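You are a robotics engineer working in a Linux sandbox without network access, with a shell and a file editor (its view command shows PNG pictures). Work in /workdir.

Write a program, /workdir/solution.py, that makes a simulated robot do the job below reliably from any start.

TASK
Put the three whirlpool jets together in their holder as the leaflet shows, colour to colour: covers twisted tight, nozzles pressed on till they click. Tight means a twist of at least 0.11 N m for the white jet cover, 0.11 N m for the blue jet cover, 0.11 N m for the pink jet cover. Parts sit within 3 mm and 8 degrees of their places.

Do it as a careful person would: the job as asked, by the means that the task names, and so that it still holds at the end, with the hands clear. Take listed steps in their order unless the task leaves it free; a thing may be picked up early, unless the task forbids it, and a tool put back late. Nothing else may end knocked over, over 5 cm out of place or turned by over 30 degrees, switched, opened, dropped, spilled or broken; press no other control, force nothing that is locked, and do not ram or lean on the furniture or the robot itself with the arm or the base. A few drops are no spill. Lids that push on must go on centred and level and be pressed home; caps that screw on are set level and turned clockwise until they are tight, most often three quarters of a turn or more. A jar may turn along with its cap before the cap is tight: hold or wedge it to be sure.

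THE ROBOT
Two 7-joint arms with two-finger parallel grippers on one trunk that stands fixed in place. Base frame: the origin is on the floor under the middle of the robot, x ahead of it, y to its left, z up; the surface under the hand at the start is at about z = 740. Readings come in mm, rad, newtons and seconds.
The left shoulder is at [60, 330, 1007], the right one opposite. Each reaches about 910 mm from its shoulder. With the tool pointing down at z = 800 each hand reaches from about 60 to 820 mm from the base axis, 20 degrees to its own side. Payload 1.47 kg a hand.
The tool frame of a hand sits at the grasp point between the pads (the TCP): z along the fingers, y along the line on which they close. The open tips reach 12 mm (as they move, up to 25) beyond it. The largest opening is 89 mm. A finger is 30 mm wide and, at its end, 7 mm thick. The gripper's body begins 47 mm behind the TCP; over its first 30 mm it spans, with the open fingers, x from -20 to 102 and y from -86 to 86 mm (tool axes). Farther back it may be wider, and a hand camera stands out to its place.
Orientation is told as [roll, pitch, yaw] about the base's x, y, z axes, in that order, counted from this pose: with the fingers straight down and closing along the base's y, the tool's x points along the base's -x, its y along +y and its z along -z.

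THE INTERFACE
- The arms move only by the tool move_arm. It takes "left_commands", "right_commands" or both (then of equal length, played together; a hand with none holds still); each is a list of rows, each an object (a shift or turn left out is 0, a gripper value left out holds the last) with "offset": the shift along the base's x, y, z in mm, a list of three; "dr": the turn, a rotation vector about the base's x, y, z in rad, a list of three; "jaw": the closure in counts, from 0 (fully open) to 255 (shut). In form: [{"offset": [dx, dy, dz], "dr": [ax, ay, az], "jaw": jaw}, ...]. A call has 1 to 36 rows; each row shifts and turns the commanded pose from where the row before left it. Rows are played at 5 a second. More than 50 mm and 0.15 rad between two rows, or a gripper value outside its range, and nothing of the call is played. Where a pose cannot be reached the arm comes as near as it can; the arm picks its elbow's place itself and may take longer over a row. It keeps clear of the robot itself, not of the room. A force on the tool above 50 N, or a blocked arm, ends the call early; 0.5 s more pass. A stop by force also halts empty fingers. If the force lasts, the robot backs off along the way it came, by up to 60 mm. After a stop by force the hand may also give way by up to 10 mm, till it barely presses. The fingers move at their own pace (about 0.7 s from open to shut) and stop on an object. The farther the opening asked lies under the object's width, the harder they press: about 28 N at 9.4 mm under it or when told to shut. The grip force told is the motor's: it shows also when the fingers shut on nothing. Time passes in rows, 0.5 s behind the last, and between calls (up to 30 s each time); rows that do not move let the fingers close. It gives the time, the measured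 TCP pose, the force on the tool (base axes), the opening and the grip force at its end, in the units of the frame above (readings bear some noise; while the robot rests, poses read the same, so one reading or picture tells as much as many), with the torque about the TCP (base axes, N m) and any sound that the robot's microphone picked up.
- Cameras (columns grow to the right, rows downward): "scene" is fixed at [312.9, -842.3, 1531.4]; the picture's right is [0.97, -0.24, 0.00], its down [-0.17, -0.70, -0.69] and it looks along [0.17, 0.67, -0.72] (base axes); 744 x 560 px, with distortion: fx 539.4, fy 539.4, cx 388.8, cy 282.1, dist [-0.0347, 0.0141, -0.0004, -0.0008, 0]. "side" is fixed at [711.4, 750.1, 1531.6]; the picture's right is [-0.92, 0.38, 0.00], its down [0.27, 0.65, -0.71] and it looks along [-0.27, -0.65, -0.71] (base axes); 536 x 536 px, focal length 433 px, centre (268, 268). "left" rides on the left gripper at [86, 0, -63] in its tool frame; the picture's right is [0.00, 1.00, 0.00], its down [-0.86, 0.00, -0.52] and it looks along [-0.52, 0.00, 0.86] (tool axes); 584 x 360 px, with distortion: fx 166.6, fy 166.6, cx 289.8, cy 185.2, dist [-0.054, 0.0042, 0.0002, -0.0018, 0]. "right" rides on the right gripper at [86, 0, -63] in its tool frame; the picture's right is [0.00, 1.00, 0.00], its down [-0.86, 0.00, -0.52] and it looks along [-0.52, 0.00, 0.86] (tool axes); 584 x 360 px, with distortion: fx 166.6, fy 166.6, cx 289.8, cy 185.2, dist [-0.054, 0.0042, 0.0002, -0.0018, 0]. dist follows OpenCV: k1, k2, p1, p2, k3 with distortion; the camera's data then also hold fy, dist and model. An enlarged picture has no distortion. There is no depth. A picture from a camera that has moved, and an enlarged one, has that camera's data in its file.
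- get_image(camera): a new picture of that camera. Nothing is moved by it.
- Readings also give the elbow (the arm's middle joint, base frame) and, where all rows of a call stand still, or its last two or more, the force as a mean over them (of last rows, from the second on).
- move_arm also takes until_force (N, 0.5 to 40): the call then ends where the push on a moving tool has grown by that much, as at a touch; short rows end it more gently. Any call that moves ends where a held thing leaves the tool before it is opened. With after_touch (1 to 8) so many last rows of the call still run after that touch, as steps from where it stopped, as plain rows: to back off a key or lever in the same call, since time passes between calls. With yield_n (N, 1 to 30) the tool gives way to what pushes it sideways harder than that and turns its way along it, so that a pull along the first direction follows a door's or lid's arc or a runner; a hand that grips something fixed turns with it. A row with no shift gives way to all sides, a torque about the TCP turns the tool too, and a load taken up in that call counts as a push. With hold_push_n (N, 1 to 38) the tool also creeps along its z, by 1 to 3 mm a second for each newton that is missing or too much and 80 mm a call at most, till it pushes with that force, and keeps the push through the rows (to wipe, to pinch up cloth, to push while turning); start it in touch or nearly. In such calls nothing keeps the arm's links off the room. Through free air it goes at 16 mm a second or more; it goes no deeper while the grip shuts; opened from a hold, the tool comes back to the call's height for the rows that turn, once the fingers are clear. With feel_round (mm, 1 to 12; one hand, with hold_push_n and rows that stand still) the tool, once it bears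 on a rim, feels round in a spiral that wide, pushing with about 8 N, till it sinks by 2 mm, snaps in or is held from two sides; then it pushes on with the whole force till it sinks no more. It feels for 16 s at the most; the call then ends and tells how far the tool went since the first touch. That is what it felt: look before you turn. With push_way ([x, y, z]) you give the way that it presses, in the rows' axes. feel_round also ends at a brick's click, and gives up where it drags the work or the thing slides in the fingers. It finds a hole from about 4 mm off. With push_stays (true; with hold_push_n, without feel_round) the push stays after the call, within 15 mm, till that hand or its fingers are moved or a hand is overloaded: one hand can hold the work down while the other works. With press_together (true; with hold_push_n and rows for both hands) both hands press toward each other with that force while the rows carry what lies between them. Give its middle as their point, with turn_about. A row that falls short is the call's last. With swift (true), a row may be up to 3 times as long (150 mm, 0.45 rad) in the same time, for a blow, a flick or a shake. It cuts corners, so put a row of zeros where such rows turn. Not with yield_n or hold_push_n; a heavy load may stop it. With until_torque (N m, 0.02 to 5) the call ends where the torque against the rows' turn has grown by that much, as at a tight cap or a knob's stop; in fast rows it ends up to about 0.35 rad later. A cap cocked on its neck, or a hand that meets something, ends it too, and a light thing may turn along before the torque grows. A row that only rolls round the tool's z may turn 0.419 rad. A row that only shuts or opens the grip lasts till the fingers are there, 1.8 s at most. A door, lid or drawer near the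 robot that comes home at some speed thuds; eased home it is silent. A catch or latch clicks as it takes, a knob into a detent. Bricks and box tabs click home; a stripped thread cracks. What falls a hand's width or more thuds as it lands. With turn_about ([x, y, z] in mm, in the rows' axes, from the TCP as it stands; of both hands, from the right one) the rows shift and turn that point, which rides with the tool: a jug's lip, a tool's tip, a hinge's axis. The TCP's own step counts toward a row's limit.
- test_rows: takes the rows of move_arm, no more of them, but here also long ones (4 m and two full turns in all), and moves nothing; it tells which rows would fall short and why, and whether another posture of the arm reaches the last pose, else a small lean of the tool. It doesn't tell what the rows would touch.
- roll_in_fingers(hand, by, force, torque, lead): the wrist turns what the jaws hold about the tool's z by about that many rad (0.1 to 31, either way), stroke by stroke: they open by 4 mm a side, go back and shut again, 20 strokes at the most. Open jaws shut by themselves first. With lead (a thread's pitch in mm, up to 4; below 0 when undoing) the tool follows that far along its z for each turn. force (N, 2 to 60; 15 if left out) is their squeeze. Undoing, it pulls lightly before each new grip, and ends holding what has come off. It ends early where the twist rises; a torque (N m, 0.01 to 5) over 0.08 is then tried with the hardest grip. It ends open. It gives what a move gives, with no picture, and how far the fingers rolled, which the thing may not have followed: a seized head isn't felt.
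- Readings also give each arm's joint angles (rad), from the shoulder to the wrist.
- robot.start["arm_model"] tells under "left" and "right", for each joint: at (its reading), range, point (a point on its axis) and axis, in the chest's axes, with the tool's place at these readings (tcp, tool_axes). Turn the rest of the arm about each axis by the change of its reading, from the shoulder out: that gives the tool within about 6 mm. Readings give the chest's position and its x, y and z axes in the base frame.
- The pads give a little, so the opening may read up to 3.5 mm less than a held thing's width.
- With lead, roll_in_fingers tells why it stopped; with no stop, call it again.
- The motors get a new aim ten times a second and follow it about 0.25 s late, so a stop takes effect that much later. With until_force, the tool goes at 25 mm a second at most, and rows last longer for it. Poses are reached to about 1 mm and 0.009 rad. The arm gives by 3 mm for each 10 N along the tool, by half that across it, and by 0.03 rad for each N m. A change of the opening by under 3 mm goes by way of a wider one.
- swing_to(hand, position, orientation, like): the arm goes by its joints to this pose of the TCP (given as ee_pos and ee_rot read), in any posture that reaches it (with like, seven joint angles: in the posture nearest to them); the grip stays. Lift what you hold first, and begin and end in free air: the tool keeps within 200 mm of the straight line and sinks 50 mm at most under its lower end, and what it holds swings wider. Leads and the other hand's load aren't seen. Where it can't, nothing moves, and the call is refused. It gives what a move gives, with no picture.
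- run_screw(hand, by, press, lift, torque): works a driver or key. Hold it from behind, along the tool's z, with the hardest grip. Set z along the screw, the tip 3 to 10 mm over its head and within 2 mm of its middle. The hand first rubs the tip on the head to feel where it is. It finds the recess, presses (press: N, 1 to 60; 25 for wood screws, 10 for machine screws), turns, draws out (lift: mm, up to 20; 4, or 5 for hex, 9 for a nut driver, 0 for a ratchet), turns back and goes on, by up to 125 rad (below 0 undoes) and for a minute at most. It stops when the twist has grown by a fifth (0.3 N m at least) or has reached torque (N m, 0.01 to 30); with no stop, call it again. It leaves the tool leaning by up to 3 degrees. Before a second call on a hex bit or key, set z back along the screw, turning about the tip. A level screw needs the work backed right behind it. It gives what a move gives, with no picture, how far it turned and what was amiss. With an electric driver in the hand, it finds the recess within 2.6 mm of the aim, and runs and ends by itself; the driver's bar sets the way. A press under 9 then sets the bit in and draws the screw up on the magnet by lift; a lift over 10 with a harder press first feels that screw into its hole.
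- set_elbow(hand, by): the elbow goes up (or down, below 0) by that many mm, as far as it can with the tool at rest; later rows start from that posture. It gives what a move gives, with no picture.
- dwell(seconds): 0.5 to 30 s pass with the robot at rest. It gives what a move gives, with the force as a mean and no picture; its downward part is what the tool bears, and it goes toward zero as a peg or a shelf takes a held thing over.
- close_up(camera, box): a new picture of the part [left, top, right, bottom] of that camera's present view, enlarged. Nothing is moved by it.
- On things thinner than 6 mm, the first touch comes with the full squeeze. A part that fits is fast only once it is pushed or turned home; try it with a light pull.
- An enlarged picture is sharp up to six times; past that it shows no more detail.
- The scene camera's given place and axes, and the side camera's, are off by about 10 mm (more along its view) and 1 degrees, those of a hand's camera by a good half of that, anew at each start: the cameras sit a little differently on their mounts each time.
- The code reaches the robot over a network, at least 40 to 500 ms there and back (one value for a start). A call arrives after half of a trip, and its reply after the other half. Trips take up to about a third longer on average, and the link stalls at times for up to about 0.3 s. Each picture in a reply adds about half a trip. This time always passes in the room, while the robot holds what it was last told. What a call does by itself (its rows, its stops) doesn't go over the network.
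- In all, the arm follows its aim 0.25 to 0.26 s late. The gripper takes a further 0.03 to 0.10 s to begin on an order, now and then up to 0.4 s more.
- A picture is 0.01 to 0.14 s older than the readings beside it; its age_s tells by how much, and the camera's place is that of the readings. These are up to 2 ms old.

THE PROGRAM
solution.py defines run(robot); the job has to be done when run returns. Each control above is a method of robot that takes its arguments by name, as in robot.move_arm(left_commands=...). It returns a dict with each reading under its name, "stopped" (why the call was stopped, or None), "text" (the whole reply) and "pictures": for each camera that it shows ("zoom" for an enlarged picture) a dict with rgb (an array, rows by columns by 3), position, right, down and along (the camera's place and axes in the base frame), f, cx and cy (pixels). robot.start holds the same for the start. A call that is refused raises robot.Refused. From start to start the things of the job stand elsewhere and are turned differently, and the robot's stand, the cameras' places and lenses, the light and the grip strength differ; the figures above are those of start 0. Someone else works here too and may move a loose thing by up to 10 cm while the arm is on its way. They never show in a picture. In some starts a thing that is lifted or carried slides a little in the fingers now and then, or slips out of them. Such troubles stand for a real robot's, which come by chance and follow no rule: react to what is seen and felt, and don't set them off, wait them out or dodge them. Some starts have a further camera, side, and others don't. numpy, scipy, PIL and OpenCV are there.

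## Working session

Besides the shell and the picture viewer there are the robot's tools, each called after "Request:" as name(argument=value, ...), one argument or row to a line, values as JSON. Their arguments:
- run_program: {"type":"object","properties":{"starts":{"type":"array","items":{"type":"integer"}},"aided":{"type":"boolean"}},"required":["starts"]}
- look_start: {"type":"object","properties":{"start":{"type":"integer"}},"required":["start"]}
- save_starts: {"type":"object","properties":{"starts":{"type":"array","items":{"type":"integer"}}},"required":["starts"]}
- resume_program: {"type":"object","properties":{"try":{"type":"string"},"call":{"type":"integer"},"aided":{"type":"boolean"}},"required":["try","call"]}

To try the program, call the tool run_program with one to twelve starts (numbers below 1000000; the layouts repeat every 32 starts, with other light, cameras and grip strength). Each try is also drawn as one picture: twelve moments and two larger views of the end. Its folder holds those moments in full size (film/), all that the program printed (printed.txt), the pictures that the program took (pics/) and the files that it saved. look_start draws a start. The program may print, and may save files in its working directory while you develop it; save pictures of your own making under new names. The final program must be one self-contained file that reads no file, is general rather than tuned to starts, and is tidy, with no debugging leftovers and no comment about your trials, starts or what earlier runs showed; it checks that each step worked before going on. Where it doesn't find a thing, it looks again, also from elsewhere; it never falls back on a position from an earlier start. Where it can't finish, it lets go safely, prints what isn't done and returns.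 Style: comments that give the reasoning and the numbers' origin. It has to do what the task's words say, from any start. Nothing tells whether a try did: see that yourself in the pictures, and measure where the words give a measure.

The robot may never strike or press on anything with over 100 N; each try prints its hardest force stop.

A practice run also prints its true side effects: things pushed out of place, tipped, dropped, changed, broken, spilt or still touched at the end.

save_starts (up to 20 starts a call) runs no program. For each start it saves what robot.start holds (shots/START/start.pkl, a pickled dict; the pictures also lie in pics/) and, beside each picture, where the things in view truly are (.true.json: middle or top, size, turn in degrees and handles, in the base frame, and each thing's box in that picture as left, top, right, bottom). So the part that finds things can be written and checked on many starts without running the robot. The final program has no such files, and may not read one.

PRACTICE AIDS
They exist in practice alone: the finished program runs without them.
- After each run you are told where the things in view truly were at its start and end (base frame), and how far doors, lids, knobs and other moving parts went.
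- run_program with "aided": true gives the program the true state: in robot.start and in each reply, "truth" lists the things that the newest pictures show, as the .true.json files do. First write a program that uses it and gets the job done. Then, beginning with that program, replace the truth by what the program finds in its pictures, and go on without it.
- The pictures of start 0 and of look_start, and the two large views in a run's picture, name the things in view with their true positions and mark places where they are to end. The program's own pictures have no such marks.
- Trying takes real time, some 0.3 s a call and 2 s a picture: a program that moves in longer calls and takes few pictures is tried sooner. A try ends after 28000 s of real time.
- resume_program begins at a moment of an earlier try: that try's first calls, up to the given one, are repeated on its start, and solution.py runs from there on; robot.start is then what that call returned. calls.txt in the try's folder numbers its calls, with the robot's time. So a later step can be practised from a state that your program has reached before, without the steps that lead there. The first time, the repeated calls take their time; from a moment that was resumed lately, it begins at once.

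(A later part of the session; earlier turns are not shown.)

```bash
cd /workdir && cat src/g_parts.py src/g_parts_fallen.py
```

```text
# Shares of an outline that lie on edges. Seen well, a part gives 0.7 or more in its true pose; the
# model of another part gives under 0.55, and the best of all poses on other things under 0.65.
FITS, FITS_WELL = 0.58, 0.66
# Seen from near, a lug or stud has a support of over 0.7; other edges in its place give under 0.6.
MARKS_SHOW = 0.65


def marks_support(view, shape, pose):
    """The support of a part's lug or studs, or None where too little of them is in view."""
    marks = shape.marks(pose.inverse().apply(view.camera.p))
    return view.support(pose, marks) if len(marks) and len(view.outline(pose, marks)[0]) >= 16 else None


def find_yaw(view, shape, pose):
    """Turn a part's pose about its axis till its lug or studs lie on edges. Gives None if they don't show."""
    trials = [Pose(pose.p, pose.R @ about_z(angle)) for angle in np.arange(0.0, shape.period, 0.025)]
    supports = [marks_support(view, shape, trial) or 0.0 for trial in trials]
    dbg('   yaw', shape.name, max(supports))  #DBG
    return trials[np.argmax(supports)] if max(supports) > MARKS_SHOW else None


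def locate(view, shape, guess, reach):
    """Fit a part of known height and tilt within reach of a guess. Gives the pose and the share that fits."""
    pose = slide_onto_edges(view, guess, shape.round_edges, reach, shape.height / 2)
    pose, share = refine([view], pose, shape.round_edges, SLIDE)
    if shape.marks and share > 0.5:
        turned = find_yaw(view, shape, pose)
        if turned:
            pose, _ = refine([view], turned, shape.edges, SLIDE + [[0, 0, 0, *(0.1 * pose.R[:, 2])]])
        elif marks_support(view, shape, pose) is not None:
            # They aren't where they were thought to be, nor anywhere else in view: so they are on the far side.
            pose = Pose(pose.p, pose.R @ about_z(heading(pose.p - view.camera.p) - pose.yaw))
    return pose, share


def locate_held(view, tool, shape, guess):
    """Fit a part in the fingers. Gives the pose and the share that fits.

    The pads keep it in the middle, but it can slide down or along them, turn, and rock between them.
    """
    x, y, z = tool.R.T
    none = np.zeros(3)
    flat = [[*(3 * x), *none], [*y, *none]] + ([[*none, *(0.1 * guess.R[:, 2])]] if shape.marks else [])

    def fit(pose, freedom, reaches):
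        if shape is HOUSING:
            pose = find_yaw(view, shape, pose) or pose
        return refine([view], pose, shape.edges, freedom, reaches)

    pose, share = fit(slide_onto_edges(view, guess, shape.round_edges, 3.0, shape.height / 2), flat, (8.0, 4.0, 2.0))
    dbg('LOAD', shape.name, share, (pose.p - guess.p) @ tool.R, rotvec(pose.R @ guess.R.T) @ tool.R)  #DBG
    # One picture tells a part's distance only to 1 mm, so its height is kept unless it has clearly changed.
    if share > 0.85 and np.linalg.norm(pose.p - guess.p) < 2.0:
        return pose, share
    pads, trials = tool.p + 20 * z, []
    for drop, rock in product(np.arange(0.0, 15.1, 2.5), (0.0, 0.1, -0.1, 0.22, -0.22, 0.35, -0.35, 0.5, -0.5)):
        trial = Pose(pads, turn(rock * y)) @ guess.shifted(drop * z - pads)
        trial = slide_onto_edges(view, trial, shape.round_edges, 3.0, shape.height / 2)
        trials.append((view.support(trial, shape.edges(trial.inverse().apply(view.camera.p))), trial))
    fits = [fit(trial, flat + [[*(3 * z), *none], [*none, *(0.1 * y)]], (5.0, 3.0, 2.0))
            for _, trial in sorted(trials, key=lambda trial: -trial[0])[:6]]
    free, free_share = max(fits, key=lambda found: found[1])
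    dbg('FREE', shape.name, free_share, (free.p - guess.p) @ tool.R, rotvec(free.R @ guess.R.T) @ tool.R)  #DBG
    return (free, free_share) if free_share > share + 0.05 else (pose, share)


def ring_of(views, part, labels):
    """The ring whose label is nearest to the part's colour; None for a plain part."""
    if part.shape in PLAIN:
        return None
    # A small part fills the same place whichever way it lies, and is seen from above.
    skin = (Pose(part.foot) if part.shape in SMALL else part.pose).apply(arc(*part.shape.skin)[:, :3])
    colours, seen = map(np.concatenate, zip(*(view.colours_at(skin) for view in views)))
    colour = np.median(hue(colours[seen] if seen.any() else colours), axis=0)
    return int(np.argmin(np.linalg.norm(labels - colour, axis=1)))


def identify(view, middle, radius, table, labels):
    """Which part, if any, is the patch of that middle and radius on the map?"""
    fits = []
    for shape in SHAPES:
        # A patch is wider than its part by what the part hides, or narrower where it is cut off.
        if 0.55 * radius < shape.radius < 1.7 * radius + 2:
            guess = Pose(at_height(view.on_plane(view.project(middle), table + shape.profile[-1][1] / 2), table))
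            pose, share = locate(view, shape, guess, 0.4 * shape.radius + 6)
            fits.append((share, shape, pose))
    dbg('  ident', middle[:2], radius, [(f[1].name, round(f[0], 2)) for f in fits])  #DBG
    share, shape, pose = max(fits, key=lambda fit: fit[0], default=(0.0, None, None))
    if share < FITS:
        return None
    sure = share > FITS_WELL and view.shows(view.project(pose.apply(shape.hull()))).mean() > 0.85
    return Part(shape, pose, ring_of([view], Part(shape, pose), labels), bool(sure))


def cell(points):
    """Map indices of points."""
    index = np.round((np.asarray(points)[..., :2] - MAP[0, 0, :2]) / CELL).astype(int)
    return tuple(np.clip(index[..., k], 0, MAP.shape[k] - 1) for k in (0, 1))


def cells_within(points):
    """The cells within the convex outline of these points."""
    inside = np.zeros(MAP.shape[:2], np.uint8)
    cv2.fillConvexPoly(inside, cv2.convexHull(np.column_stack(cell(points)[::-1]).astype(np.int32)), 1)
    return inside.view(bool)


def disc(radius):
    size = 2 * int(round(radius / CELL)) + 1
    return cv2.getStructuringElement(cv2.MORPH_ELLIPSE, (size, size))


def heap(heights, points):
    """Raise each cell to the highest point over it."""
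    np.maximum.at(heights, cell(points), points[:, 2].astype(heights.dtype))


class Table:
    """What is known of the table: where it is bare, what stands on it and which parts lie on it."""

    def __init__(self):
        self.bare = np.zeros(MAP.shape[:2], bool)
        self.ground = np.full(MAP.shape[:2], TABLE, np.float32)
        self.loose, self.placed = [], []
        # Middles and radii of the patches that are no upright part.
        self.strange = []
        # Fallen parts that fit only poorly, each with its share; a last resort.
        self.doubtful = []
        # Poses of the tool in which a step has failed, and fallen parts that weren't there to be gripped.
        self.failed, self.phantoms = [], []

    def scan(self, arm):
        """Take stock of what the arm's camera sees from where it is."""
        view = arm.look()
        if arm.table_hue is None:
            arm.table_hue, arm.label_hues = table_hue(view, arm.holder), hue(label_colours(view, arm.holder))
        bare, seen = bare_table(view, arm.table_hue)
        self.bare |= bare
        self.loose = [part for part in self.loose if part.fallen or not bare[cell(part.middle)]]
        self.strange = [patch for patch in self.strange if not bare[cell(patch[0])]]
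        seen &= holder_distance(arm.holder, MAP) > 4
        eye = view.camera.p
        # Beyond 55 degrees from the vertical, too little of a part's top shows to tell what it is.
        steep = np.hypot(MAP[..., 0] - eye[0], MAP[..., 1] - eye[1]) < 1.4 * (eye[2] - TABLE)
        for middle, radius in islands(bare, seen):
            if steep[cell(middle)] and not self.hidden_from(eye)[cell(middle)]:
                self.note_strange(middle, radius)
                part = identify(arm.zoom(middle + 5 * UP, 1.4 * radius + 14), middle, radius,
                                arm.holder.p[2], arm.label_hues)
                if part:
                    self.add(part)
        # A small part that has rolled against something is only a bump on that thing's patch.
        bulk = cv2.morphologyEx((seen & ~bare).astype(np.uint8), cv2.MORPH_OPEN, disc(24.0)).view(bool)
        for middle, radius in islands(bare, seen & ~bulk & ~self.hidden_from(eye)):
            if steep[cell(middle)]:
                self.note_strange(middle, radius)

    def hidden_from(self, eye):
        """The cells of the map that the well-known parts hide from there."""
        hidden = np.zeros(MAP.shape[:2], bool)
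        for part in self.loose + self.placed:
            if part.sure:
                rays = part.pose.apply(part.shape.surface[::5]) - eye
                hidden |= cells_within(eye + rays * (MAP[0, 0, 2] - eye[2]) / rays[:, 2:])
        return hidden

    def note_strange(self, middle, radius):
        self.strange = [patch for patch in self.strange if apart(patch[0], middle) > 15] + [(middle, radius)]

    def strange_patches(self):
        """Those that have table all round or under them; the others are bits of the floor beside it."""
        table = cv2.morphologyEx(self.bare.astype(np.uint8), cv2.MORPH_CLOSE, disc(56.0))
        table = cv2.erode(table, disc(4.0))
        return [(middle, radius) for middle, radius in self.strange if table[cell(middle)]]

    def add(self, part):
        dbg('FOUND', part.shape.name, part.ring, part.pose.p, np.degrees(part.pose.yaw), part.pose.tilt, part.sure)  #DBG
        self.loose = [other for other in self.loose if np.linalg.norm(other.middle - part.middle) > 12]
        if part.sure:
            self.loose = [other for other in self.loose
                          if other.sure or apart(other.middle, part.middle) > part.shape.radius]
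            self.strange = [patch for patch in self.strange if apart(patch[0], part.middle) > part.shape.radius + 4]
        self.loose.append(part)
        self.bare |= cells_within(part.pose.apply(part.shape.hull(12.0)))

    def forget(self, part):
        self.loose = [other for other in self.loose if other is not part]

    def map_ground(self, holder):
        """Heights of the holder and of the big things that hide the table behind it.

        Single pictures don't tell their height. The leaflet leans back by 35 degrees, so it rises by
        1.43 for each mm behind its foot. What is narrower may be the box, so it is taken as 90 high at least.
        """
        things = ndimage.binary_opening(~self.bare & (holder_distance(holder, MAP) > 20), np.ones((11, 11)))
        numbers, _ = ndimage.label(things)
        things &= np.bincount(numbers.ravel())[numbers] * CELL ** 2 > 3500
        rows = np.arange(len(things))[:, None]
        behind = CELL * (rows - np.maximum.accumulate(np.where(things, 0, rows), axis=0))
        # What has no table in front of it is the floor beside the table.
        things &= np.maximum.accumulate(self.bare, axis=0)
        leaflet = ndimage.binary_opening(things & (behind < 32), np.ones((1, int(320 / CELL))))
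        leaflet = ndimage.binary_dilation(leaflet, np.ones((51, 1)))
        heights = np.clip(1.43 * (behind - CELL), np.where(leaflet, 0, 90), 300)
        self.ground = (TABLE + things * heights).astype(np.float32)
        self.ground[cells_within(holder.apply(box_corners(PLATE_X, (-PLATE_Y, PLATE_Y), (0,))))] = TABLE + PLATE_TOP
        ring = lathe(((RING_INNER + 0.5, RING_TOP), (RING_OUTER - 0.5, RING_TOP)), 1.3)
        for y in (-RING_PITCH, 0.0, RING_PITCH):
            heap(self.ground, holder.apply(ring + [0.0, y, 0.0]))

    def heights(self, margin, without=()):
        """The top of whatever stands within margin of each cell.

        The table counts as 2 lower than it is: a touch finds it in time. Things count as higher, by
        a third of the margin.
        """
        heights = self.ground.copy()
        for part in self.loose + self.placed:
            if part not in without:
                heap(heights, part.pose.apply(part.shape.surface))
        heights = cv2.dilate(heights, disc(margin))
        return np.where(heights > TABLE + 2, heights + margin / 3, TABLE - 2)


# ----------------------------------------------------------------------------------------------
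# Finding a part that has fallen. It may lie in any way, also on the holder or on other parts,
# where its colour doesn't set it off. So all poses in which it could rest are tried against the
# edges in pictures from several sides.
# ----------------------------------------------------------------------------------------------

WAYS = 8


def attitudes(shape):
    """The ways in which a part can lie, so close together that its rim differs by 6 from one to the next."""
    step = min(6.0 / shape.radius, 0.45)
    for tilt in np.linspace(0.0, shape.topples, int(np.ceil(shape.topples / step)) + 1):
        for way in np.linspace(0.0, 2 * np.pi, max(1, round(2 * np.pi * np.sin(tilt) / step)), endpoint=False):
            yield turn(level(way, tilt))


def resting(heights, shape, attitude, spots):
    """The origins of a part that is lowered in this attitude over each spot till it bears."""
    origins = spots * [1, 1, 0] - attitude[:, 2] * [1, 1, 0] * shape.height / 2
    points = shape.bearing_points @ attitude.T
    origins[:, 2] = np.max(heights[cell(origins[:, None] + points)] - points[:, 2], axis=1)
    return origins


def edge_maps(view, slack):
    """For each of eight directions, the support of the best edge within slack pixels of each pixel."""
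    size = 2 * int(round(slack)) + 1
    maps = []
    for way in np.arange(WAYS) * np.pi / WAYS:
        strength = np.linalg.norm(view.slope_u * np.cos(way) + view.slope_v * np.sin(way), axis=2)
        across = np.linalg.norm(view.slope_v * np.cos(way) - view.slope_u * np.sin(way), axis=2)
        strength = np.maximum(strength - across, 0) * (view.covered == 0)
        maps.append(cv2.dilate(strength / (strength + 6 * view.grain), np.ones((size, size))))
    return np.array(maps, np.float32)


def outline_support(view, maps, shape, attitude, origins):
    """How well the part's outline lies on edges, for each of these origins, which lie close together."""
    pose = Pose(np.median(origins, axis=0), attitude)
    edges = shape.round_edges(pose.inverse().apply(view.camera.p))[::3]
    along = view.project(pose.apply(edges[:, :3] + 0.05 * edges[:, 3:])) - view.project(pose.apply(edges[:, :3]))
    ways = np.round(np.arctan2(along[:, 0], -along[:, 1]) / np.pi * WAYS).astype(int) % WAYS
    pixels = np.round(view.project(origins[:, None] + edges[:, :3] @ attitude.T))
    columns, rows = (np.clip(pixels[..., k], 0, maps.shape[2 - k] - 1).astype(int) for k in (0, 1))
    return np.mean(maps[ways, rows, columns] * view.shows(pixels), axis=1)


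def fit_fallen(views, shape, guess, heights, phantoms):
    """Fit a part from a guess. Gives the pose and the share that fits, which is zero where it can't lie so."""
    tipping = [[0, 0, 0, *(0.2 * guess.R[:, k])] for k in (0, 1)]
    pose, share = refine(views, guess, shape.round_edges, SLIDE + RISE + tipping, (8.0, 5.0, 3.0, 2.0, 2.0))
    # What sinks into the things that are known, or floats over them, is one of those or an illusion.
    middle = Part(shape, pose).middle
    lift = pose.p[2] - resting(heights, shape, pose.R, middle[None])[0, 2]
    dbg('  fallen', middle, pose.tilt, share, lift)  #DBG
    is_phantom = any(part.shape is shape and np.linalg.norm(part.middle - middle) < 6 for part in phantoms)
    return pose, share if -4.5 < lift < 8.0 and not is_phantom else 0.0


def find_fallen(views, shape, centre, reach, table):
    """The pose of a part within reach of the centre, and the share of its outline that fits."""
    # What was seen only poorly may be a piece of the very part that is sought.
    heights = np.maximum(table.heights(0.0, [part for part in table.loose if not part.sure]), TABLE)
    step = CELL if shape.radius < 20 else 1.5 * CELL
    maps = [edge_maps(view, 0.6 * step / view.pixel_size(centre)) for view in views]
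    guesses = []
    # The outline depends on where the part is seen from, so the area is searched in squares of 50.
    borders = np.linspace(-reach, reach, int(np.ceil(reach / 25.0)) + 1)
    for x, y, attitude in product(zip(borders, borders[1:]), zip(borders, borders[1:]), attitudes(shape)):
        origins = resting(heights, shape, attitude, centre + plan_grid(x, y, 0.0, step).reshape(-1, 3))
        support = sum(outline_support(view, layers, shape, attitude, origins) for view, layers in zip(views, maps))
        guesses.append((support.max(), Pose(origins[np.argmax(support)], attitude)))
    fits, tried = [], []
    for _, guess in sorted(guesses, key=lambda guess: -guess[0]):
        middle = Part(shape, guess).middle
        if sum(apart(middle, other) < shape.radius for other in tried) < 4 and len(tried) < 24:
            tried.append(middle)
            fits.append(fit_fallen(views, shape, guess, heights, table.phantoms))
    # An outline can catch on a wrong edge of the right part, so the best fit is tried again, tipped each way.
    best = Part(shape, max(fits, key=lambda fit: fit[1])[0])
    for way in np.arange(6) * np.pi / 3:
        attitude = best.pose.R @ turn(level(way, 3.0 / shape.radius))
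        guess = Pose(best.middle - attitude[:, 2] * shape.height / 2, attitude)
        fits.append(fit_fallen(views, shape, guess, heights, table.phantoms))
    return max(fits, key=lambda fit: fit[1])
```

```bash
cd /workdir && cat src/h_plan.py
```

```text
# ----------------------------------------------------------------------------------------------
# Planning: which hand takes a part, how, and where it goes
# ----------------------------------------------------------------------------------------------

# The fingers come down this much wider than the part.
PLAY = 14.0
# Margin to other things, play and cost of a grasp, from roomy to just possible.
ROOM = ((9.0, PLAY, 0.0), (3.0, PLAY, 2.0), (0.0, PLAY / 2, 14.0))
# Far parts are reached with a leaning hand. Leaning toward the camera's side soon brings that down to the table.
LEANS = (0.0, -0.2, 0.2, -0.33, 0.33, -0.45, -0.55, -0.65, -0.8)
# A cover comes tight half a turn after it is set on, and the thread draws it down by 2.6 meanwhile.
COVER_TURN, COVER_SEAT, COVER_DRAW = np.pi, 20.4, 2.6
# The wrist keeps room to turn it so much farther, and so far back.
COVER_ON, COVER_BACK = 0.45, 0.5


@dataclass(frozen=True)
class Seat:
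    """A part's place in the finished jet."""
    shape: Shape
    ring: int
    stud: int = 0

    def on_base(self):
        """Its pose in the frame of what carries it: a nozzle on the cover, the others on the housing."""
        if self.shape is NOZZLE:
            return Pose(np.array([self.stud * STUD_CIRCLE, 0.0, COVER_TOP]))
        z = {HOUSING: 0.0, BUSH: HOUSING_FLOOR, IMPELLER: HOUSING_FLOOR + BUSH.height, COVER: COVER_SEAT}[self.shape]
        # The leaflet's view from above has the lugs toward the labels and the studs along the row.
        return Pose(z * UP, about_z(-np.pi / 2 if self.shape is COVER else 0.0))

    @property
    def base(self):
        return Seat(COVER if self.shape is NOZZLE else HOUSING, self.ring)

    def pose(self, holder):
        if self.shape is HOUSING:
            return holder @ Pose(np.array([0.0, (self.ring - 1) * RING_PITCH, PLATE_TOP]), about_z(np.pi))
        return self.base.pose(holder) @ self.on_base()

    @property
    def entry(self):
        """How far above its seat the part first meets the ring, pin, rim or stud."""
        if self.shape in (BUSH, IMPELLER):
            return HOUSING.height - self.on_base().p[2]
        return {HOUSING: RING_TOP - PLATE_TOP, COVER: RIM_TOP - COVER_SEAT, NOZZLE: STUD_TOP - COVER_TOP}[self.shape]

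    @property
    def kind(self):
        return self.shape, None if self.shape in PLAIN else self.ring

    def takes(self, part):
        return (part.shape, part.ring) == self.kind


@dataclass
class Grasp:
    arm: Arm
    part: Part
    pose: Pose
    gap: float
    cost: float = 0.0
    # The fingers come down this far short of the pose, and then slide into it.
    slide: np.ndarray = field(default_factory=lambda: np.zeros(3))


@lru_cache(maxsize=None)
def hand_points(gap):
    """Points all through the hand; the body, the camera and the wrist with 6 mm to spare."""
    blocks = [(corners, 7.0) for corners in hand_hulls(gap)[1:]]
    blocks += [(box_corners((-44, 36), (-62, 62), (-75, -41)), 14.0),
               (box_corners((36, 110), (-54, 54), (-95, -41)), 14.0),
               (box_corners((-52, 52), (-52, 52), (-250, -75)), 25.0)]
    points = []
    for corners, spacing in blocks:
        block = corners.reshape(2, 2, 2, 3)
        for axis in range(3):
            ends = np.take(block, 0, axis), np.take(block, 1, axis)
            count = int(np.linalg.norm(ends[1] - ends[0], axis=-1).max() / spacing) + 2
            block = np.linspace(*ends, count, axis=axis)
        points.append(block.reshape(-1, 3))
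    return np.vstack(points)


def clearance(heights, pose, points):
    points = pose.apply(points)
    return float(np.min(points[:, 2] - heights[cell(points)]))


def strain(arm, pose):
    """A cost for poses near the ends of the arm's reach, where it is least sure."""
    return max(0.0, abs(arm.stretch(pose) - 390.0) - 180.0) / 40.0


def grip_pose(shape, yaw, lean, inset=None):
    """The tool's pose on a part that stands at the origin, with the fingers' lowest corner at the height of its tips.

    inset is the part's place along the pads' width.
    """
    axes = tool_axes(yaw, lean)
    if inset is None:
        # A leaning hand holds a part near that corner, which leaves it the most of the pads. A nozzle
        # is always held off the middle, so that the fingers pass the cover's knob 4 mm farther out.
        inset = 9.0 * np.sign(lean) if lean else -4.0 * (shape is NOZZLE)
    height = shape.tips + FINGER_HALF * abs(np.sin(lean)) - inset * np.sin(lean)
    return Pose(height * UP - axes @ [inset, 0.0, tip_depth(shape.grip)], axes)


def grip_yaws(shape):
    """Yaws of the hand against a part's own."""
    # A cover is held on the flats between the knob's twelve lobes, with the studs beside the fingers, one in view.
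    return np.radians([15, 45, 135, 165, 195, 225, 315, 345] if shape is COVER else np.arange(0, 360, 15))


def righting(shape, held):
    """The lean of the hand that brings a held part nearest to upright.

    Gives that lean, the part as it then hangs with the tool at the origin and at no yaw, and how far
    the fingers then reach below it.
    """
    leans = np.linspace(*LEAN_RANGE, 124)
    lean = leans[np.argmax(-np.sin(leans) * held.R[0, 2] - np.cos(leans) * held.R[2, 2])]
    hanging = Part(shape, Pose(np.zeros(3), tool_axes(0.0, lean)) @ held)
    depth = tip_depth(shape.grip) * np.cos(lean) + FINGER_HALF * abs(np.sin(lean))
    return lean, hanging, max(0.0, hanging.foot[2] + depth)


def upright_grips(part):
    """Poses of the tool that hold a standing part, each with a cost."""
    for lean, yaw in product(LEANS, part.pose.yaw + grip_yaws(part.shape)):
        yield grip_pose(part.shape, yaw, lean).shifted(part.pose.p), 7.0 * abs(lean)


def fallen_grips(part):
    """Poses of the tool that hold a fallen part, each with a cost.

    The fingers close level and across the part's axis, so that a change of lean can right it. A
    small part can be got out of a corner in any other way as well.
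    """
    shape, axis, foot = part.shape, part.pose.R[:, 2], part.foot
    # The cover's studs may be anywhere, so the fingers stay over them. Other parts can be held higher than usual.
    lifts = [STUD_TOP + 2.0 - shape.tips] if shape is COVER else np.array([0.0, 0.2, 0.4]) * (shape.height - shape.tips)
    insets = (-9.0, -4.0, 0.0, 4.0, 9.0) if shape in SMALL else (None,)
    for yaw in heading(axis) + np.radians(np.arange(0, 360, 15)):
        closing = level(yaw + np.pi / 2)
        askew = abs(closing @ axis)
        if askew > 0.2 and shape not in SMALL:
            continue
        if shape in SMALL:
            stance = Pose(foot)
        else:
            anchor, tilted = (shape.tips + 6.0) * UP, turn(closing * np.arctan2(axis @ level(yaw), axis[2]))
            stance = Pose(part.pose.apply(anchor) - tilted @ anchor, tilted)
        for lean, inset, lift in product(LEANS, insets, lifts):
            pose = stance @ grip_pose(shape, yaw, lean, inset).shifted(lift * UP)
            held = pose.inverse() @ part.pose
            # How far the pads reach onto the straight stretch that they squeeze.
            straight = (0.0, shape.profile[1][1] if shape in SMALL else shape.height)
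            overlap = tip_depth(shape.grip) - held.apply(np.outer(straight, UP))[:, 2].min()
            if overlap > 2.0:
                _, hanging, fall = righting(shape, held)
                yield pose, (4.0 * abs(lean) + 6.0 * (hanging.pose.tilt + askew) + 0.5 * fall + 0.2 * lift
                             + 0.1 * abs(inset or 0.0) + 0.7 * max(0.0, 8.0 - overlap))


def least_width(part, tool):
    """How far the fingers may close on a part. One that lies askew to them can turn its flat ends to the pads."""
    return part.shape.height if abs(tool.R[:, 1] @ part.pose.R[:, 2]) > 0.5 else part.shape.grip


def greatest_width(part):
    """How wide a part may be between the pads. A small one that has fallen may be caught across its corners."""
    shape = part.shape
    return np.hypot(shape.grip, shape.profile[1][1]) if part.fallen and shape in SMALL else shape.grip


def look_pose(tool, shape):
    """Set back from a seat, so that the camera sees it past the fingers and their load."""
    return tool.shifted(level(heading(tool.R[:, 0]), -max(45.0, shape.radius + 28.0)) + 40.0 * UP)


def seating(arm, held, seat, winding):
    """The best pose of the tool for setting a held part on its seat, as (cost, pose), or None."""
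    target = seat.pose(arm.holder)
    tool = target @ held.inverse()
    # The fingers have to stand upright to fit into the housing and past the knob.
    if tool.R[2, 2] > -np.cos(0.15):
        return None
    if seat.shape is HOUSING:
        # The camera has to see the lug.
        spins = [0.0] if abs(held.R[1, 0]) < 0.75 and held.R[0, 0] > 0 else []
    elif seat.shape is COVER:
        spins = [0.0, np.pi]
    elif seat.shape is NOZZLE:
        # The camera on the outer side, where the knob hides nothing.
        spins = [heading(seat.stud * target.R[:, 0]) - heading(tool.R[:, 0])]
    else:
        spins = np.radians(np.arange(0, 360, 20))
    options = []
    for spin in spins:
        tool = target @ Pose(np.zeros(3), about_z(spin)) @ held.inverse()
        # Clockwise unwinds the left wrist and winds the right one.
        ends = arm.wound(tool) - arm.side * np.array([COVER_TURN + COVER_ON, -COVER_BACK]) * (seat.shape is COVER)
        look = look_pose(tool, seat.shape)
        if (arm.reaches(tool) and arm.reaches(look) and 0.15 < min(ends) and max(ends) < 6.0
                and abs(arm.wound(look) - arm.wound(tool)) < 1):
            options.append((0.3 * abs(arm.wound(tool) - winding) + strain(arm, tool) + 0.5 * strain(arm, look), tool))
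    return min(options, key=lambda option: option[0], default=None)


def best_grasp(table, arms, active, parts, seat):
    """The cheapest grasp of one of the parts, or None."""
    best = None
    for part in parts:
        fits = [(table.heights(margin, [part]), part.shape.grip + play, cost) for margin, play, cost in ROOM]
        for (pose, cost), arm in product(fallen_grips(part) if part.fallen else upright_grips(part), arms):
            cost += (strain(arm, pose) + 0.45 * abs(arm.wound(pose) - arm.winding) + 0.5 * (arm is not active)
                     + apart(part.middle, seat.pose(arm.holder).p) / 400.0)
            if (best and cost > best.cost) or not (arm.reaches(pose) and arm.reaches(pose.shifted(50.0 * UP))):
                continue
            gap, tightness = next(((gap, extra) for heights, gap, extra in fits
                                   if clearance(heights, pose, hand_points(gap)) >= 0), (None, None))
            # Nothing else may lie between the fingers as they close.
            if gap is None or clearance(fits[-1][0], pose, hand_points(least_width(part, pose))) < 0:
                continue
            # A part that can't go straight to its seat has to be set down on the way.
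            seated = not part.fallen and seating(arm, pose.inverse() @ part.pose, seat, arm.wound(pose))
            cost += tightness + (seated[0] if seated else 10.0) + 4.0 * sum(
                apart(pose.p, other.p) < 10 and angle_between(pose, other) < 0.4 for other in table.failed)
            if best is None or cost < best.cost:
                best = Grasp(arm, part, pose, gap, cost)
    return best


def wall_grasp(table, arms, part):
    """A grasp of a bush that lies against the inside of a housing's wall, or None.

    The fingers close along the wall. Opened to 21, their corners touch it when the TCP is 21 from
    the pin; so they come down 6 nearer to the pin.
    """
    for housing in table.placed:
        if part.shape is BUSH and housing.shape is HOUSING and 8.0 < apart(housing.middle, part.middle) < 38.0:
            outward = heading(part.middle - housing.middle)
            floor = housing.pose.p + level(outward, 21.0) + HOUSING_FLOOR * UP
            for arm, yaw in product(arms, (outward, outward + np.pi)):
                pose = grip_pose(BUSH, yaw, 0.0).shifted(floor)
                if least_width(part, pose) < BUSH.grip:
                    # Closing so far, they have to pass over a bush that may be on the pin.
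                    pose = pose.shifted(BUSH.height * UP)
                if arm.reaches(pose) and arm.reaches(pose.shifted(50.0 * UP)):
                    return Grasp(arm, part, pose, 21.0, slide=level(outward, 6.0))
    return None


def is_wedged(holder, part):
    """Whether a small part lies where two jets are too close together for the fingers to get round it."""
    x, y, z = holder.inverse().apply(part.middle)
    return part.shape in SMALL and abs(x) < 34.0 and abs(abs(y) - RING_PITCH / 2) < 17.0 and z < PLATE_TOP + RIM_TOP


def resting_place(table, arms, arm, seat):
    """A pose of the tool that sets its load on free table, from where a hand can take it straight to the seat."""
    shape = arm.load.shape
    lean, hanging, fall = righting(shape, arm.load.pose)
    foot = hanging.foot - fall * UP
    grips = [(other, grip_pose(shape, yaw, 0.0)) for other in arms for yaw in grip_yaws(shape)]
    grips = [(other, grip) for other, grip in grips if seating(other, grip.inverse(), seat, 0.0)]
    heights = table.heights(4.0)
    room = CELL * cv2.distanceTransform((table.bare & (heights < TABLE)).astype(np.uint8), cv2.DIST_L2, 5)
    spots, room = MAP[::8, ::8].reshape(-1, 3), room[::8, ::8].ravel() - shape.radius
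    here, goal = arm.pose, seat.pose(arm.holder).p
    costs = (np.linalg.norm((spots - here.p)[:, :2], axis=1) + np.linalg.norm((spots - goal)[:, :2], axis=1)
             + 8.0 * np.maximum(0, 45.0 - room))
    points = hand_points(shape.grip + PLAY)

    def is_easy(other, tool):
        """With some margin, since the part won't stand exactly as planned."""
        return (other.reaches(tool) and other.reaches(tool.shifted([0.0, -15.0 * other.side, 50.0]))
                and strain(other, tool) < 0.6 and 0.4 < other.wound(tool) < 5.7
                and clearance(heights, tool.shifted(2.0 * UP), points) > 0)

    for k in sorted(np.flatnonzero(room > 14.0), key=costs.__getitem__):
        spot = at_height(spots[k], arm.holder.p[2])
        if not any(other.reaches(Pose(spot, tool_axes(other.bearing(spot) + np.pi))) for other, _ in grips):
            continue
        for spin in sorted(np.arange(-3.0, 3.1, 0.5), key=abs):
            yaw = yaw_and_tipping(here.R)[0] + arm.bearing(spot) - arm.bearing(here.p) + spin
            tool = Pose(spot - about_z(yaw) @ foot, tool_axes(yaw, lean))
            rest = Pose(spot, about_z(yaw + hanging.pose.yaw))
            if (is_easy(arm, tool) and not any(apart(tool.p, other.p) < 40 for other in table.failed)
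                    and any(is_easy(other, rest @ grip) for other, grip in grips)):
                return tool
    raise Trouble('there is no free place to set the part down')
```

```bash
cd /workdir && cat src/i_job.py
```

```text
# ----------------------------------------------------------------------------------------------
# The hands: moving about, looking, taking hold and letting go
# ----------------------------------------------------------------------------------------------

# A touch: well above the force readings' noise of 1 N, and gentle on the parts.
TOUCH = 8.0
# The last look at a part is taken with the fingertips this high, just over the highest parts.
HOVER = 42.0
# Empty fingers close to under 1 mm; the thinnest thing that is held, the pin, is 5 thick.
EMPTY = 2.5


def upright(pose, z):
    return Pose(at_height(pose.p, z), about_z(pose.yaw))


class Hands:
    def __init__(self, robot):
        self.link = Link(robot)
        self.arms = self.link.arms
        self.table = Table()
        self.arm = self.arms[0]     # the arm at work; the other one rests

    def safe_height(self, start, goal, gap=None):
        """The TCP's height that leaves 8 mm over everything within 12 mm of the hand and its load on this way."""
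        arm = self.arm
        points = hand_points(round(arm.gap if gap is None else gap))
        if arm.load:
            # A load may slide down in the fingers, so it gets 5 more.
            points = np.vstack([points, arm.load.pose.apply(arm.load.shape.hull()) + [0.0, 0.0, 5.0]])
        heights = self.table.heights(12.0)
        flat = arm.path(*(Pose(at_height(end.p, 0.0), end.R) for end in (start, goal)), arm.wound(start), 12.0)
        return min(8.0 - min(clearance(heights, pose, points) for pose in flat), TABLE + 260.0)

    def clear_of_things(self, pose, gap):
        """The pose, raised as far as need be."""
        return Pose(at_height(pose.p, max(pose.p[2], self.safe_height(pose, pose, gap))), pose.R)

    def cross(self, goal, gap=None):
        """Up, across and down to a pose. A load is kept low, so that it has no long fall if it slips out."""
        arm = self.arm
        z = self.safe_height(arm.aim, goal, gap)
        raised, over = (Pose(at_height(end.p, max(end.p[2], z)), end.R) for end in (arm.aim, goal))
        pace = CARRY if arm.load else FAST
        if raised.p[2] > arm.aim.p[2] + 1:
            arm.go(raised, step=pace / 2)
        arm.go(over, goal, step=(pace, pace / 2), gap=gap)
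        self.check_hold()

    def untangle(self):
        """Take the hand into the open air over the table's near side, and the arm into its usual posture."""
        arm = self.arm
        open_air = np.array([450.0, arm.side * 280.0, TABLE + 240.0])
        # Even with a joint at its end, each call gains some 15.
        for _ in range(12):
            if arm.pose.p[2] < open_air[2] - 20.0:
                arm.shift((open_air[2] - arm.pose.p[2]) * UP)
        if arm.pose.p[2] < TABLE + 130.0:
            raise Trouble(f'the {arm.name} hand cannot rise')
        winding = np.clip(arm.winding, 1.0, 5.0)
        arm.shift(open_air - arm.pose.p)
        dbg('UNTANGLE', arm.reading('joint angles'))  #DBG
        for wound in (winding, 1.0, 3.0, 5.0):
            if arm.swing(Pose(open_air, tool_axes(arm.bearing(open_air) + arm.side * wound))):
                return
        raise Trouble(f'the {arm.name} arm finds no way back to its usual posture')

    def mend_posture(self, has_arrived=False):
        """Bring the elbow back up, or the wrist back round. Tells whether the hand was moved for that.

        The elbow drifts sideways as the hand turns. From 0.7 rad on, the shoulder can flip over as
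        the hand moves in or out, and then runs into its stop. The wrist can flip as the hand leans
        far, which does no harm till it leaves that place.
        """
        arm = self.arm
        stays_leaning = has_arrived and arm.aim.tilt < np.pi - 0.4
        if arm.swivel > 1.3 or (arm.is_flipped and not stays_leaning):
            self.untangle()
            return True
        if arm.swivel < 0.6 or arm.load:
            return False
        # In the swing the tool may sink by 50 and stray as far, and as it tips a finger dips by 15 more.
        z = 65.0 - clearance(self.table.heights(50.0), Pose(at_height(arm.aim.p, 0.0), arm.aim.R),
                             hand_points(FULL_GAP))
        raised = Pose(at_height(arm.aim.p, max(arm.aim.p[2], z)), arm.aim.R)
        if not arm.reaches(raised):
            return False
        arm.go(raised)
        arm.swing(raised)
        return True

    def travel(self, goal, gap=None):
        try:
            self.mend_posture()
            self.cross(goal, gap)
            if self.mend_posture(has_arrived=True):
                self.cross(goal)
        except FellShort:
            self.untangle()
            self.cross(goal, gap)

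    def rest(self, arm):
        """Beside its shoulder and 220 over the table a hand is out of the other one's way."""
        pose = Pose(np.array([340.0, arm.side * 430.0, TABLE + 220.0]), tool_axes(arm.side * 0.8))
        if not arm.is_at(pose):
            self.arm = arm
            self.travel(pose, FULL_GAP)

    def use(self, arm):
        for other in self.arms:
            if other is not arm:
                self.rest(other)
        self.arm = arm

    def hover(self, point, lean=0.0):
        """Bring the open hand to a point, or as near to it as the arm gets, with the camera looking outward."""
        arm = self.arm
        # Nearer than about 200, the arm meets the robot's own body; the camera sees that far back anyway.
        point = np.array([max(point[0], 260.0), arm.side * max(arm.side * point[1], 10.0 - OTHER_SIDE), point[2]])
        pose = Pose(point, tool_axes(arm.bearing(point) + arm.side * 0.35, lean))
        for _ in range(60):
            if arm.reaches(pose):
                return self.travel(self.clear_of_things(pose, FULL_GAP), FULL_GAP)
            pose = pose.shifted(level(arm.bearing(point), -10.0 if arm.stretch(pose) > 400 else 10.0))
        raise Trouble(f'the {arm.name} hand cannot get over the place')

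    def scan_from(self, point, lean=0.0):
        self.hover(point, lean)
        self.table.scan(self.arm)

    def survey(self, arm, shift=0.0):
        """Scan the arm's half of the table. A picture reaches from 160 before the hand to 290 past it."""
        self.use(arm)
        for x, y, lean in ((540, 140, 0.0), (370, 140, 0.0), (370, 420, 0.0), (540, 420, 0.0),
                           (720, 420, 0.25), (700, 140, 0.25)):
            self.scan_from(np.array([x + shift, arm.holder.p[1] + arm.side * (y + shift), TABLE + 205.0]), lean)

    def see(self, part, reach):
        """A new look at a part of known place. Gives it as seen, or None if it isn't within reach of there."""
        shape = part.shape
        view = self.arm.zoom(part.middle, 1.2 * shape.radius + reach + 3)
        for other in self.table.placed:
            if other.shape is NOZZLE and apart(other.middle, part.middle) > 10:
                view.cover(other.pose.apply(NOZZLE.hull(1.0)))
        pose, share = locate(view, shape, part.pose, reach)
        dbg('SEE', shape.name, share, 'moved', pose.p - part.pose.p, 'yaw', np.degrees(wrap(pose.yaw - part.pose.yaw, shape.period or 7)), 'ring', part.ring, ring_of([view], Part(shape, pose), self.arm.label_hues))  #DBG
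        if share < FITS:
            return None
        return Part(shape, pose, ring_of([view], Part(shape, pose), self.arm.label_hues), share > FITS_WELL)

    def look_round(self, centre, radius):
        """Enlarged pictures of a place from three sides."""
        self.use(min(self.arms, key=lambda arm: apart(arm.shoulder, centre) - 100.0 * (arm is self.arm)))
        views = []
        # The camera rides 86 behind the hand, so these places put it round the centre, 165 higher.
        for ahead, aside in ((-10.0, 0.0), (55.0, 55.0), (55.0, -55.0)):
            self.hover(centre + about_z(self.arm.bearing(centre)) @ [ahead, aside, 100.0])
            views.append(self.arm.zoom(centre, radius))
        return views

    def hunt(self, shape, centre, reach):
        """Look for parts of this shape that lie in any way within reach of a place, and note them."""
        centre, found = at_height(centre, TABLE + 15.0), []
        views = self.look_round(centre, reach + shape.radius + 5.0)
        for _ in range(3):
            pose, share = find_fallen(views, shape, centre, reach, self.table)
            dbg('HUNT', shape.name, centre, reach, share)  #DBG
            if share < FITS:
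                break
            part = Part(shape, pose, ring_of(views, Part(shape, pose), self.arm.label_hues), fallen=True)
            if share < FITS_WELL:
                self.table.doubtful.append((share, part))
                break
            self.table.add(part)
            found.append(part)
        return found

    def close_on(self, grasp):
        """Come down round a part and close on it. Gives its pose in the tool's frame just before."""
        arm, part, shape = grasp.arm, grasp.part, grasp.part.shape
        arm.go(Pose(at_height(grasp.pose.p - grasp.slide, arm.aim.p[2]), grasp.pose.R), step=5.0, gap=grasp.gap)
        if grasp.gap < shape.grip + PLAY:
            arm.settle()
        touched = arm.lower(grasp.pose.p[2] + 9.0, TOUCH, step=4.5)
        if not touched:
            arm.settle(1.0)
            touched = arm.lower(grasp.pose.p[2], TOUCH)
        if touched and arm.pose.p[2] > grasp.pose.p[2] + 2.0:
            raise Trouble(f'the fingers met something on their way down to the {shape.name}')
        if touched:
            arm.move(arm.aim.shifted(1.5 * UP))
        if grasp.slide.any():
            arm.move(arm.aim.shifted(grasp.slide), step=1.0, until_force=TOUCH / 2)
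        held = arm.pose.inverse() @ part.pose
        arm.set_gap(0.0)
        dbg('HELD', held.p, 'gap', arm.gap)  #DBG
        if not is_about(arm.gap, np.clip(arm.gap, least_width(part, grasp.pose), greatest_width(part))):
            if part.fallen and arm.gap < EMPTY:
                self.table.phantoms.append(part)
            raise Trouble(f'the fingers closed to {arm.gap:.0f} mm, which is not the {shape.name}')
        return held

    def grip(self, grasp):
        """Take hold of a loose part and lift it off."""
        arm, part, shape = grasp.arm, grasp.part, grasp.part.shape
        self.table.forget(part)
        held = self.close_on(grasp)
        # Closing brings the part to the middle between the fingers.
        middle = Part(shape, held).middle if part.fallen else held.p
        arm.load, arm.width = Part(shape, held.shifted([0.0, -middle[1], 0.0]), part.ring, fallen=part.fallen), arm.gap
        self.loosen()
        arm.go(arm.aim.shifted(9.0 * UP - grasp.slide / 3), step=3.0)

    def push_out(self, part):
        """Push a part out from between two jets. Shut, the fingers are 27 thick; the covers leave 29."""
        x, y, _ = self.arm.holder.inverse().apply(part.middle)
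        for arm, yaw in product(sorted(self.arms, key=lambda other: other is not self.arm), (0.0, np.pi)):
            # From 32 before the narrowest place, till the part is 50 past it, with the tips 3 over the plate.
            start, end = (arm.holder @ Pose(np.array([np.copysign(1.0, x) * along, np.copysign(RING_PITCH / 2, y),
                                                      PLATE_TOP + 3.0 + tip_depth(0.0)]), tool_axes(yaw))
                          for along in (-32.0, 25.0))
            if arm.reaches(start) and arm.reaches(end) and abs(arm.wound(start) - arm.wound(end)) < 1:
                break
        else:
            return
        self.use(arm)
        over = self.clear_of_things(start, 0.0)
        self.travel(over, 0.0)
        arm.go(over, step=5.0)
        arm.settle()
        self.table.forget(part)
        if not arm.lower(start.p[2], TOUCH, step=3.0):
            arm.settle()
            arm.move(end, step=3.0, until_force=1.5 * TOUCH)
            arm.move(start, step=5.0, until_force=1.5 * TOUCH)
        arm.go(Pose(at_height(arm.aim.p, over.p[2]), over.R), step=5.0)

    def check_hold(self):
        arm = self.arm
        if arm.load and not is_about(arm.gap, arm.width):
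            raise Trouble(f'the {arm.load.shape.name} has slipped (the gap is now {arm.gap:.0f} mm)')

    def measure_load(self):
        """See how the part sits in the fingers. One that has slid or rocked far has to be gripped anew."""
        arm, shape = self.arm, self.arm.load.shape
        self.check_hold()
        guess = arm.pose @ arm.load.pose
        view = arm.zoom(Part(shape, guess).middle, 1.2 * shape.radius + 14, with_load=True)
        pose, share = locate_held(view, arm.pose, shape, guess)
        if share < FITS:
            raise Trouble(f'the {shape.name} is not seen in the fingers as it should be')
        arm.load.pose = arm.pose.inverse() @ pose
        slid = arm.load.pose.inverse().apply(tip_depth(shape.grip) * UP)[2] - shape.tips
        dbg('SLID', slid, np.pi - arm.load.pose.tilt)  #DBG
        if slid > 4.0 or arm.load.pose.tilt < np.pi - 0.15:
            raise Trouble(f'the {shape.name} has shifted in the fingers')

    def loosen(self):
        """A cover that has been down on a housing catches its thread and would lift it. Turning it back frees it."""
        arm = self.arm
        pose = arm.pose @ arm.load.pose
        # The cover may hang lower than it was last seen.
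        if arm.load.shape is COVER and any(part.shape is HOUSING and apart(part.middle, pose.p) < 6.0
                                           and pose.p[2] - part.pose.p[2] < RIM_TOP + 12.0
                                           for part in self.table.placed):
            arm.play([{'dr': [0, 0, COVER_BACK / 5]}] * 5, turn_about=((pose.p - arm.pose.p) * [1, 1, 0]).tolist())
            arm.aim = arm.pose
            dbg('LOOSENED')  #DBG

    def let_go(self, rise):
        """Open a little, so that the fingers touch nothing else, and lift them straight off the part."""
        arm = self.arm
        arm.set_gap(arm.gap + 10.0)
        arm.load = None
        arm.go(arm.aim.shifted(12.0 * UP), arm.aim.shifted(rise * UP), step=(4.0, 10.0))

    def put_down(self, seat):
        """Set the load on the table, as upright as the hand can lean. Tells whether its place is then known."""
        arm, load = self.arm, self.arm.load
        tool = resting_place(self.table, self.arms, arm, seat)
        dbg('REST', (tool @ load.pose).p, 'lean/tilt/fall', righting(load.shape, load.pose)[0], (tool @ load.pose).tilt, righting(load.shape, load.pose)[2])  #DBG
        try:
            self.travel(tool.shifted((25.0 if load.fallen else 14.0) * UP))
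        except FellShort:
            self.table.failed.append(tool)
            raise
        arm.lower(tool.p[2] - 4.0, TOUCH / 2)
        self.check_hold()
        pose = arm.pose @ load.pose
        dbg('SET', pose.p, arm.pose.p[2] - tool.p[2])  #DBG
        if arm.pose.p[2] > tool.p[2] + 6.0 and not load.fallen:
            self.table.bare &= ~cells_within(pose.apply(load.shape.hull()))
            raise Trouble(f'the {load.shape.name} touched before it was down on the table')
        self.let_go(HOVER - load.shape.tips)
        if pose.tilt < 0.15:
            self.table.add(Part(load.shape, upright(pose, arm.holder.p[2]), load.ring))
        return pose.tilt < 0.15

    def back_off(self):
        """After a step that failed: find out whether the hand still holds its part, and lift it clear."""
        arm = self.arm
        if arm.load:
            arm.set_gap(0.0)
            arm.load.fallen, arm.width = True, arm.gap
            if arm.gap < EMPTY:
                arm.load = None
        if arm.load:
            self.loosen()
        else:
            arm.set_gap(arm.gap + 10.0)
        arm.move(arm.aim.shifted(10.0 * UP), arm.aim.shifted(45.0 * UP), step=(3.0, 10.0))


def is_about(gap, width):
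    """The pads give, so the gap may read up to 3.5 less than a part's width."""
    return -3.5 < gap - width < 2.5
```

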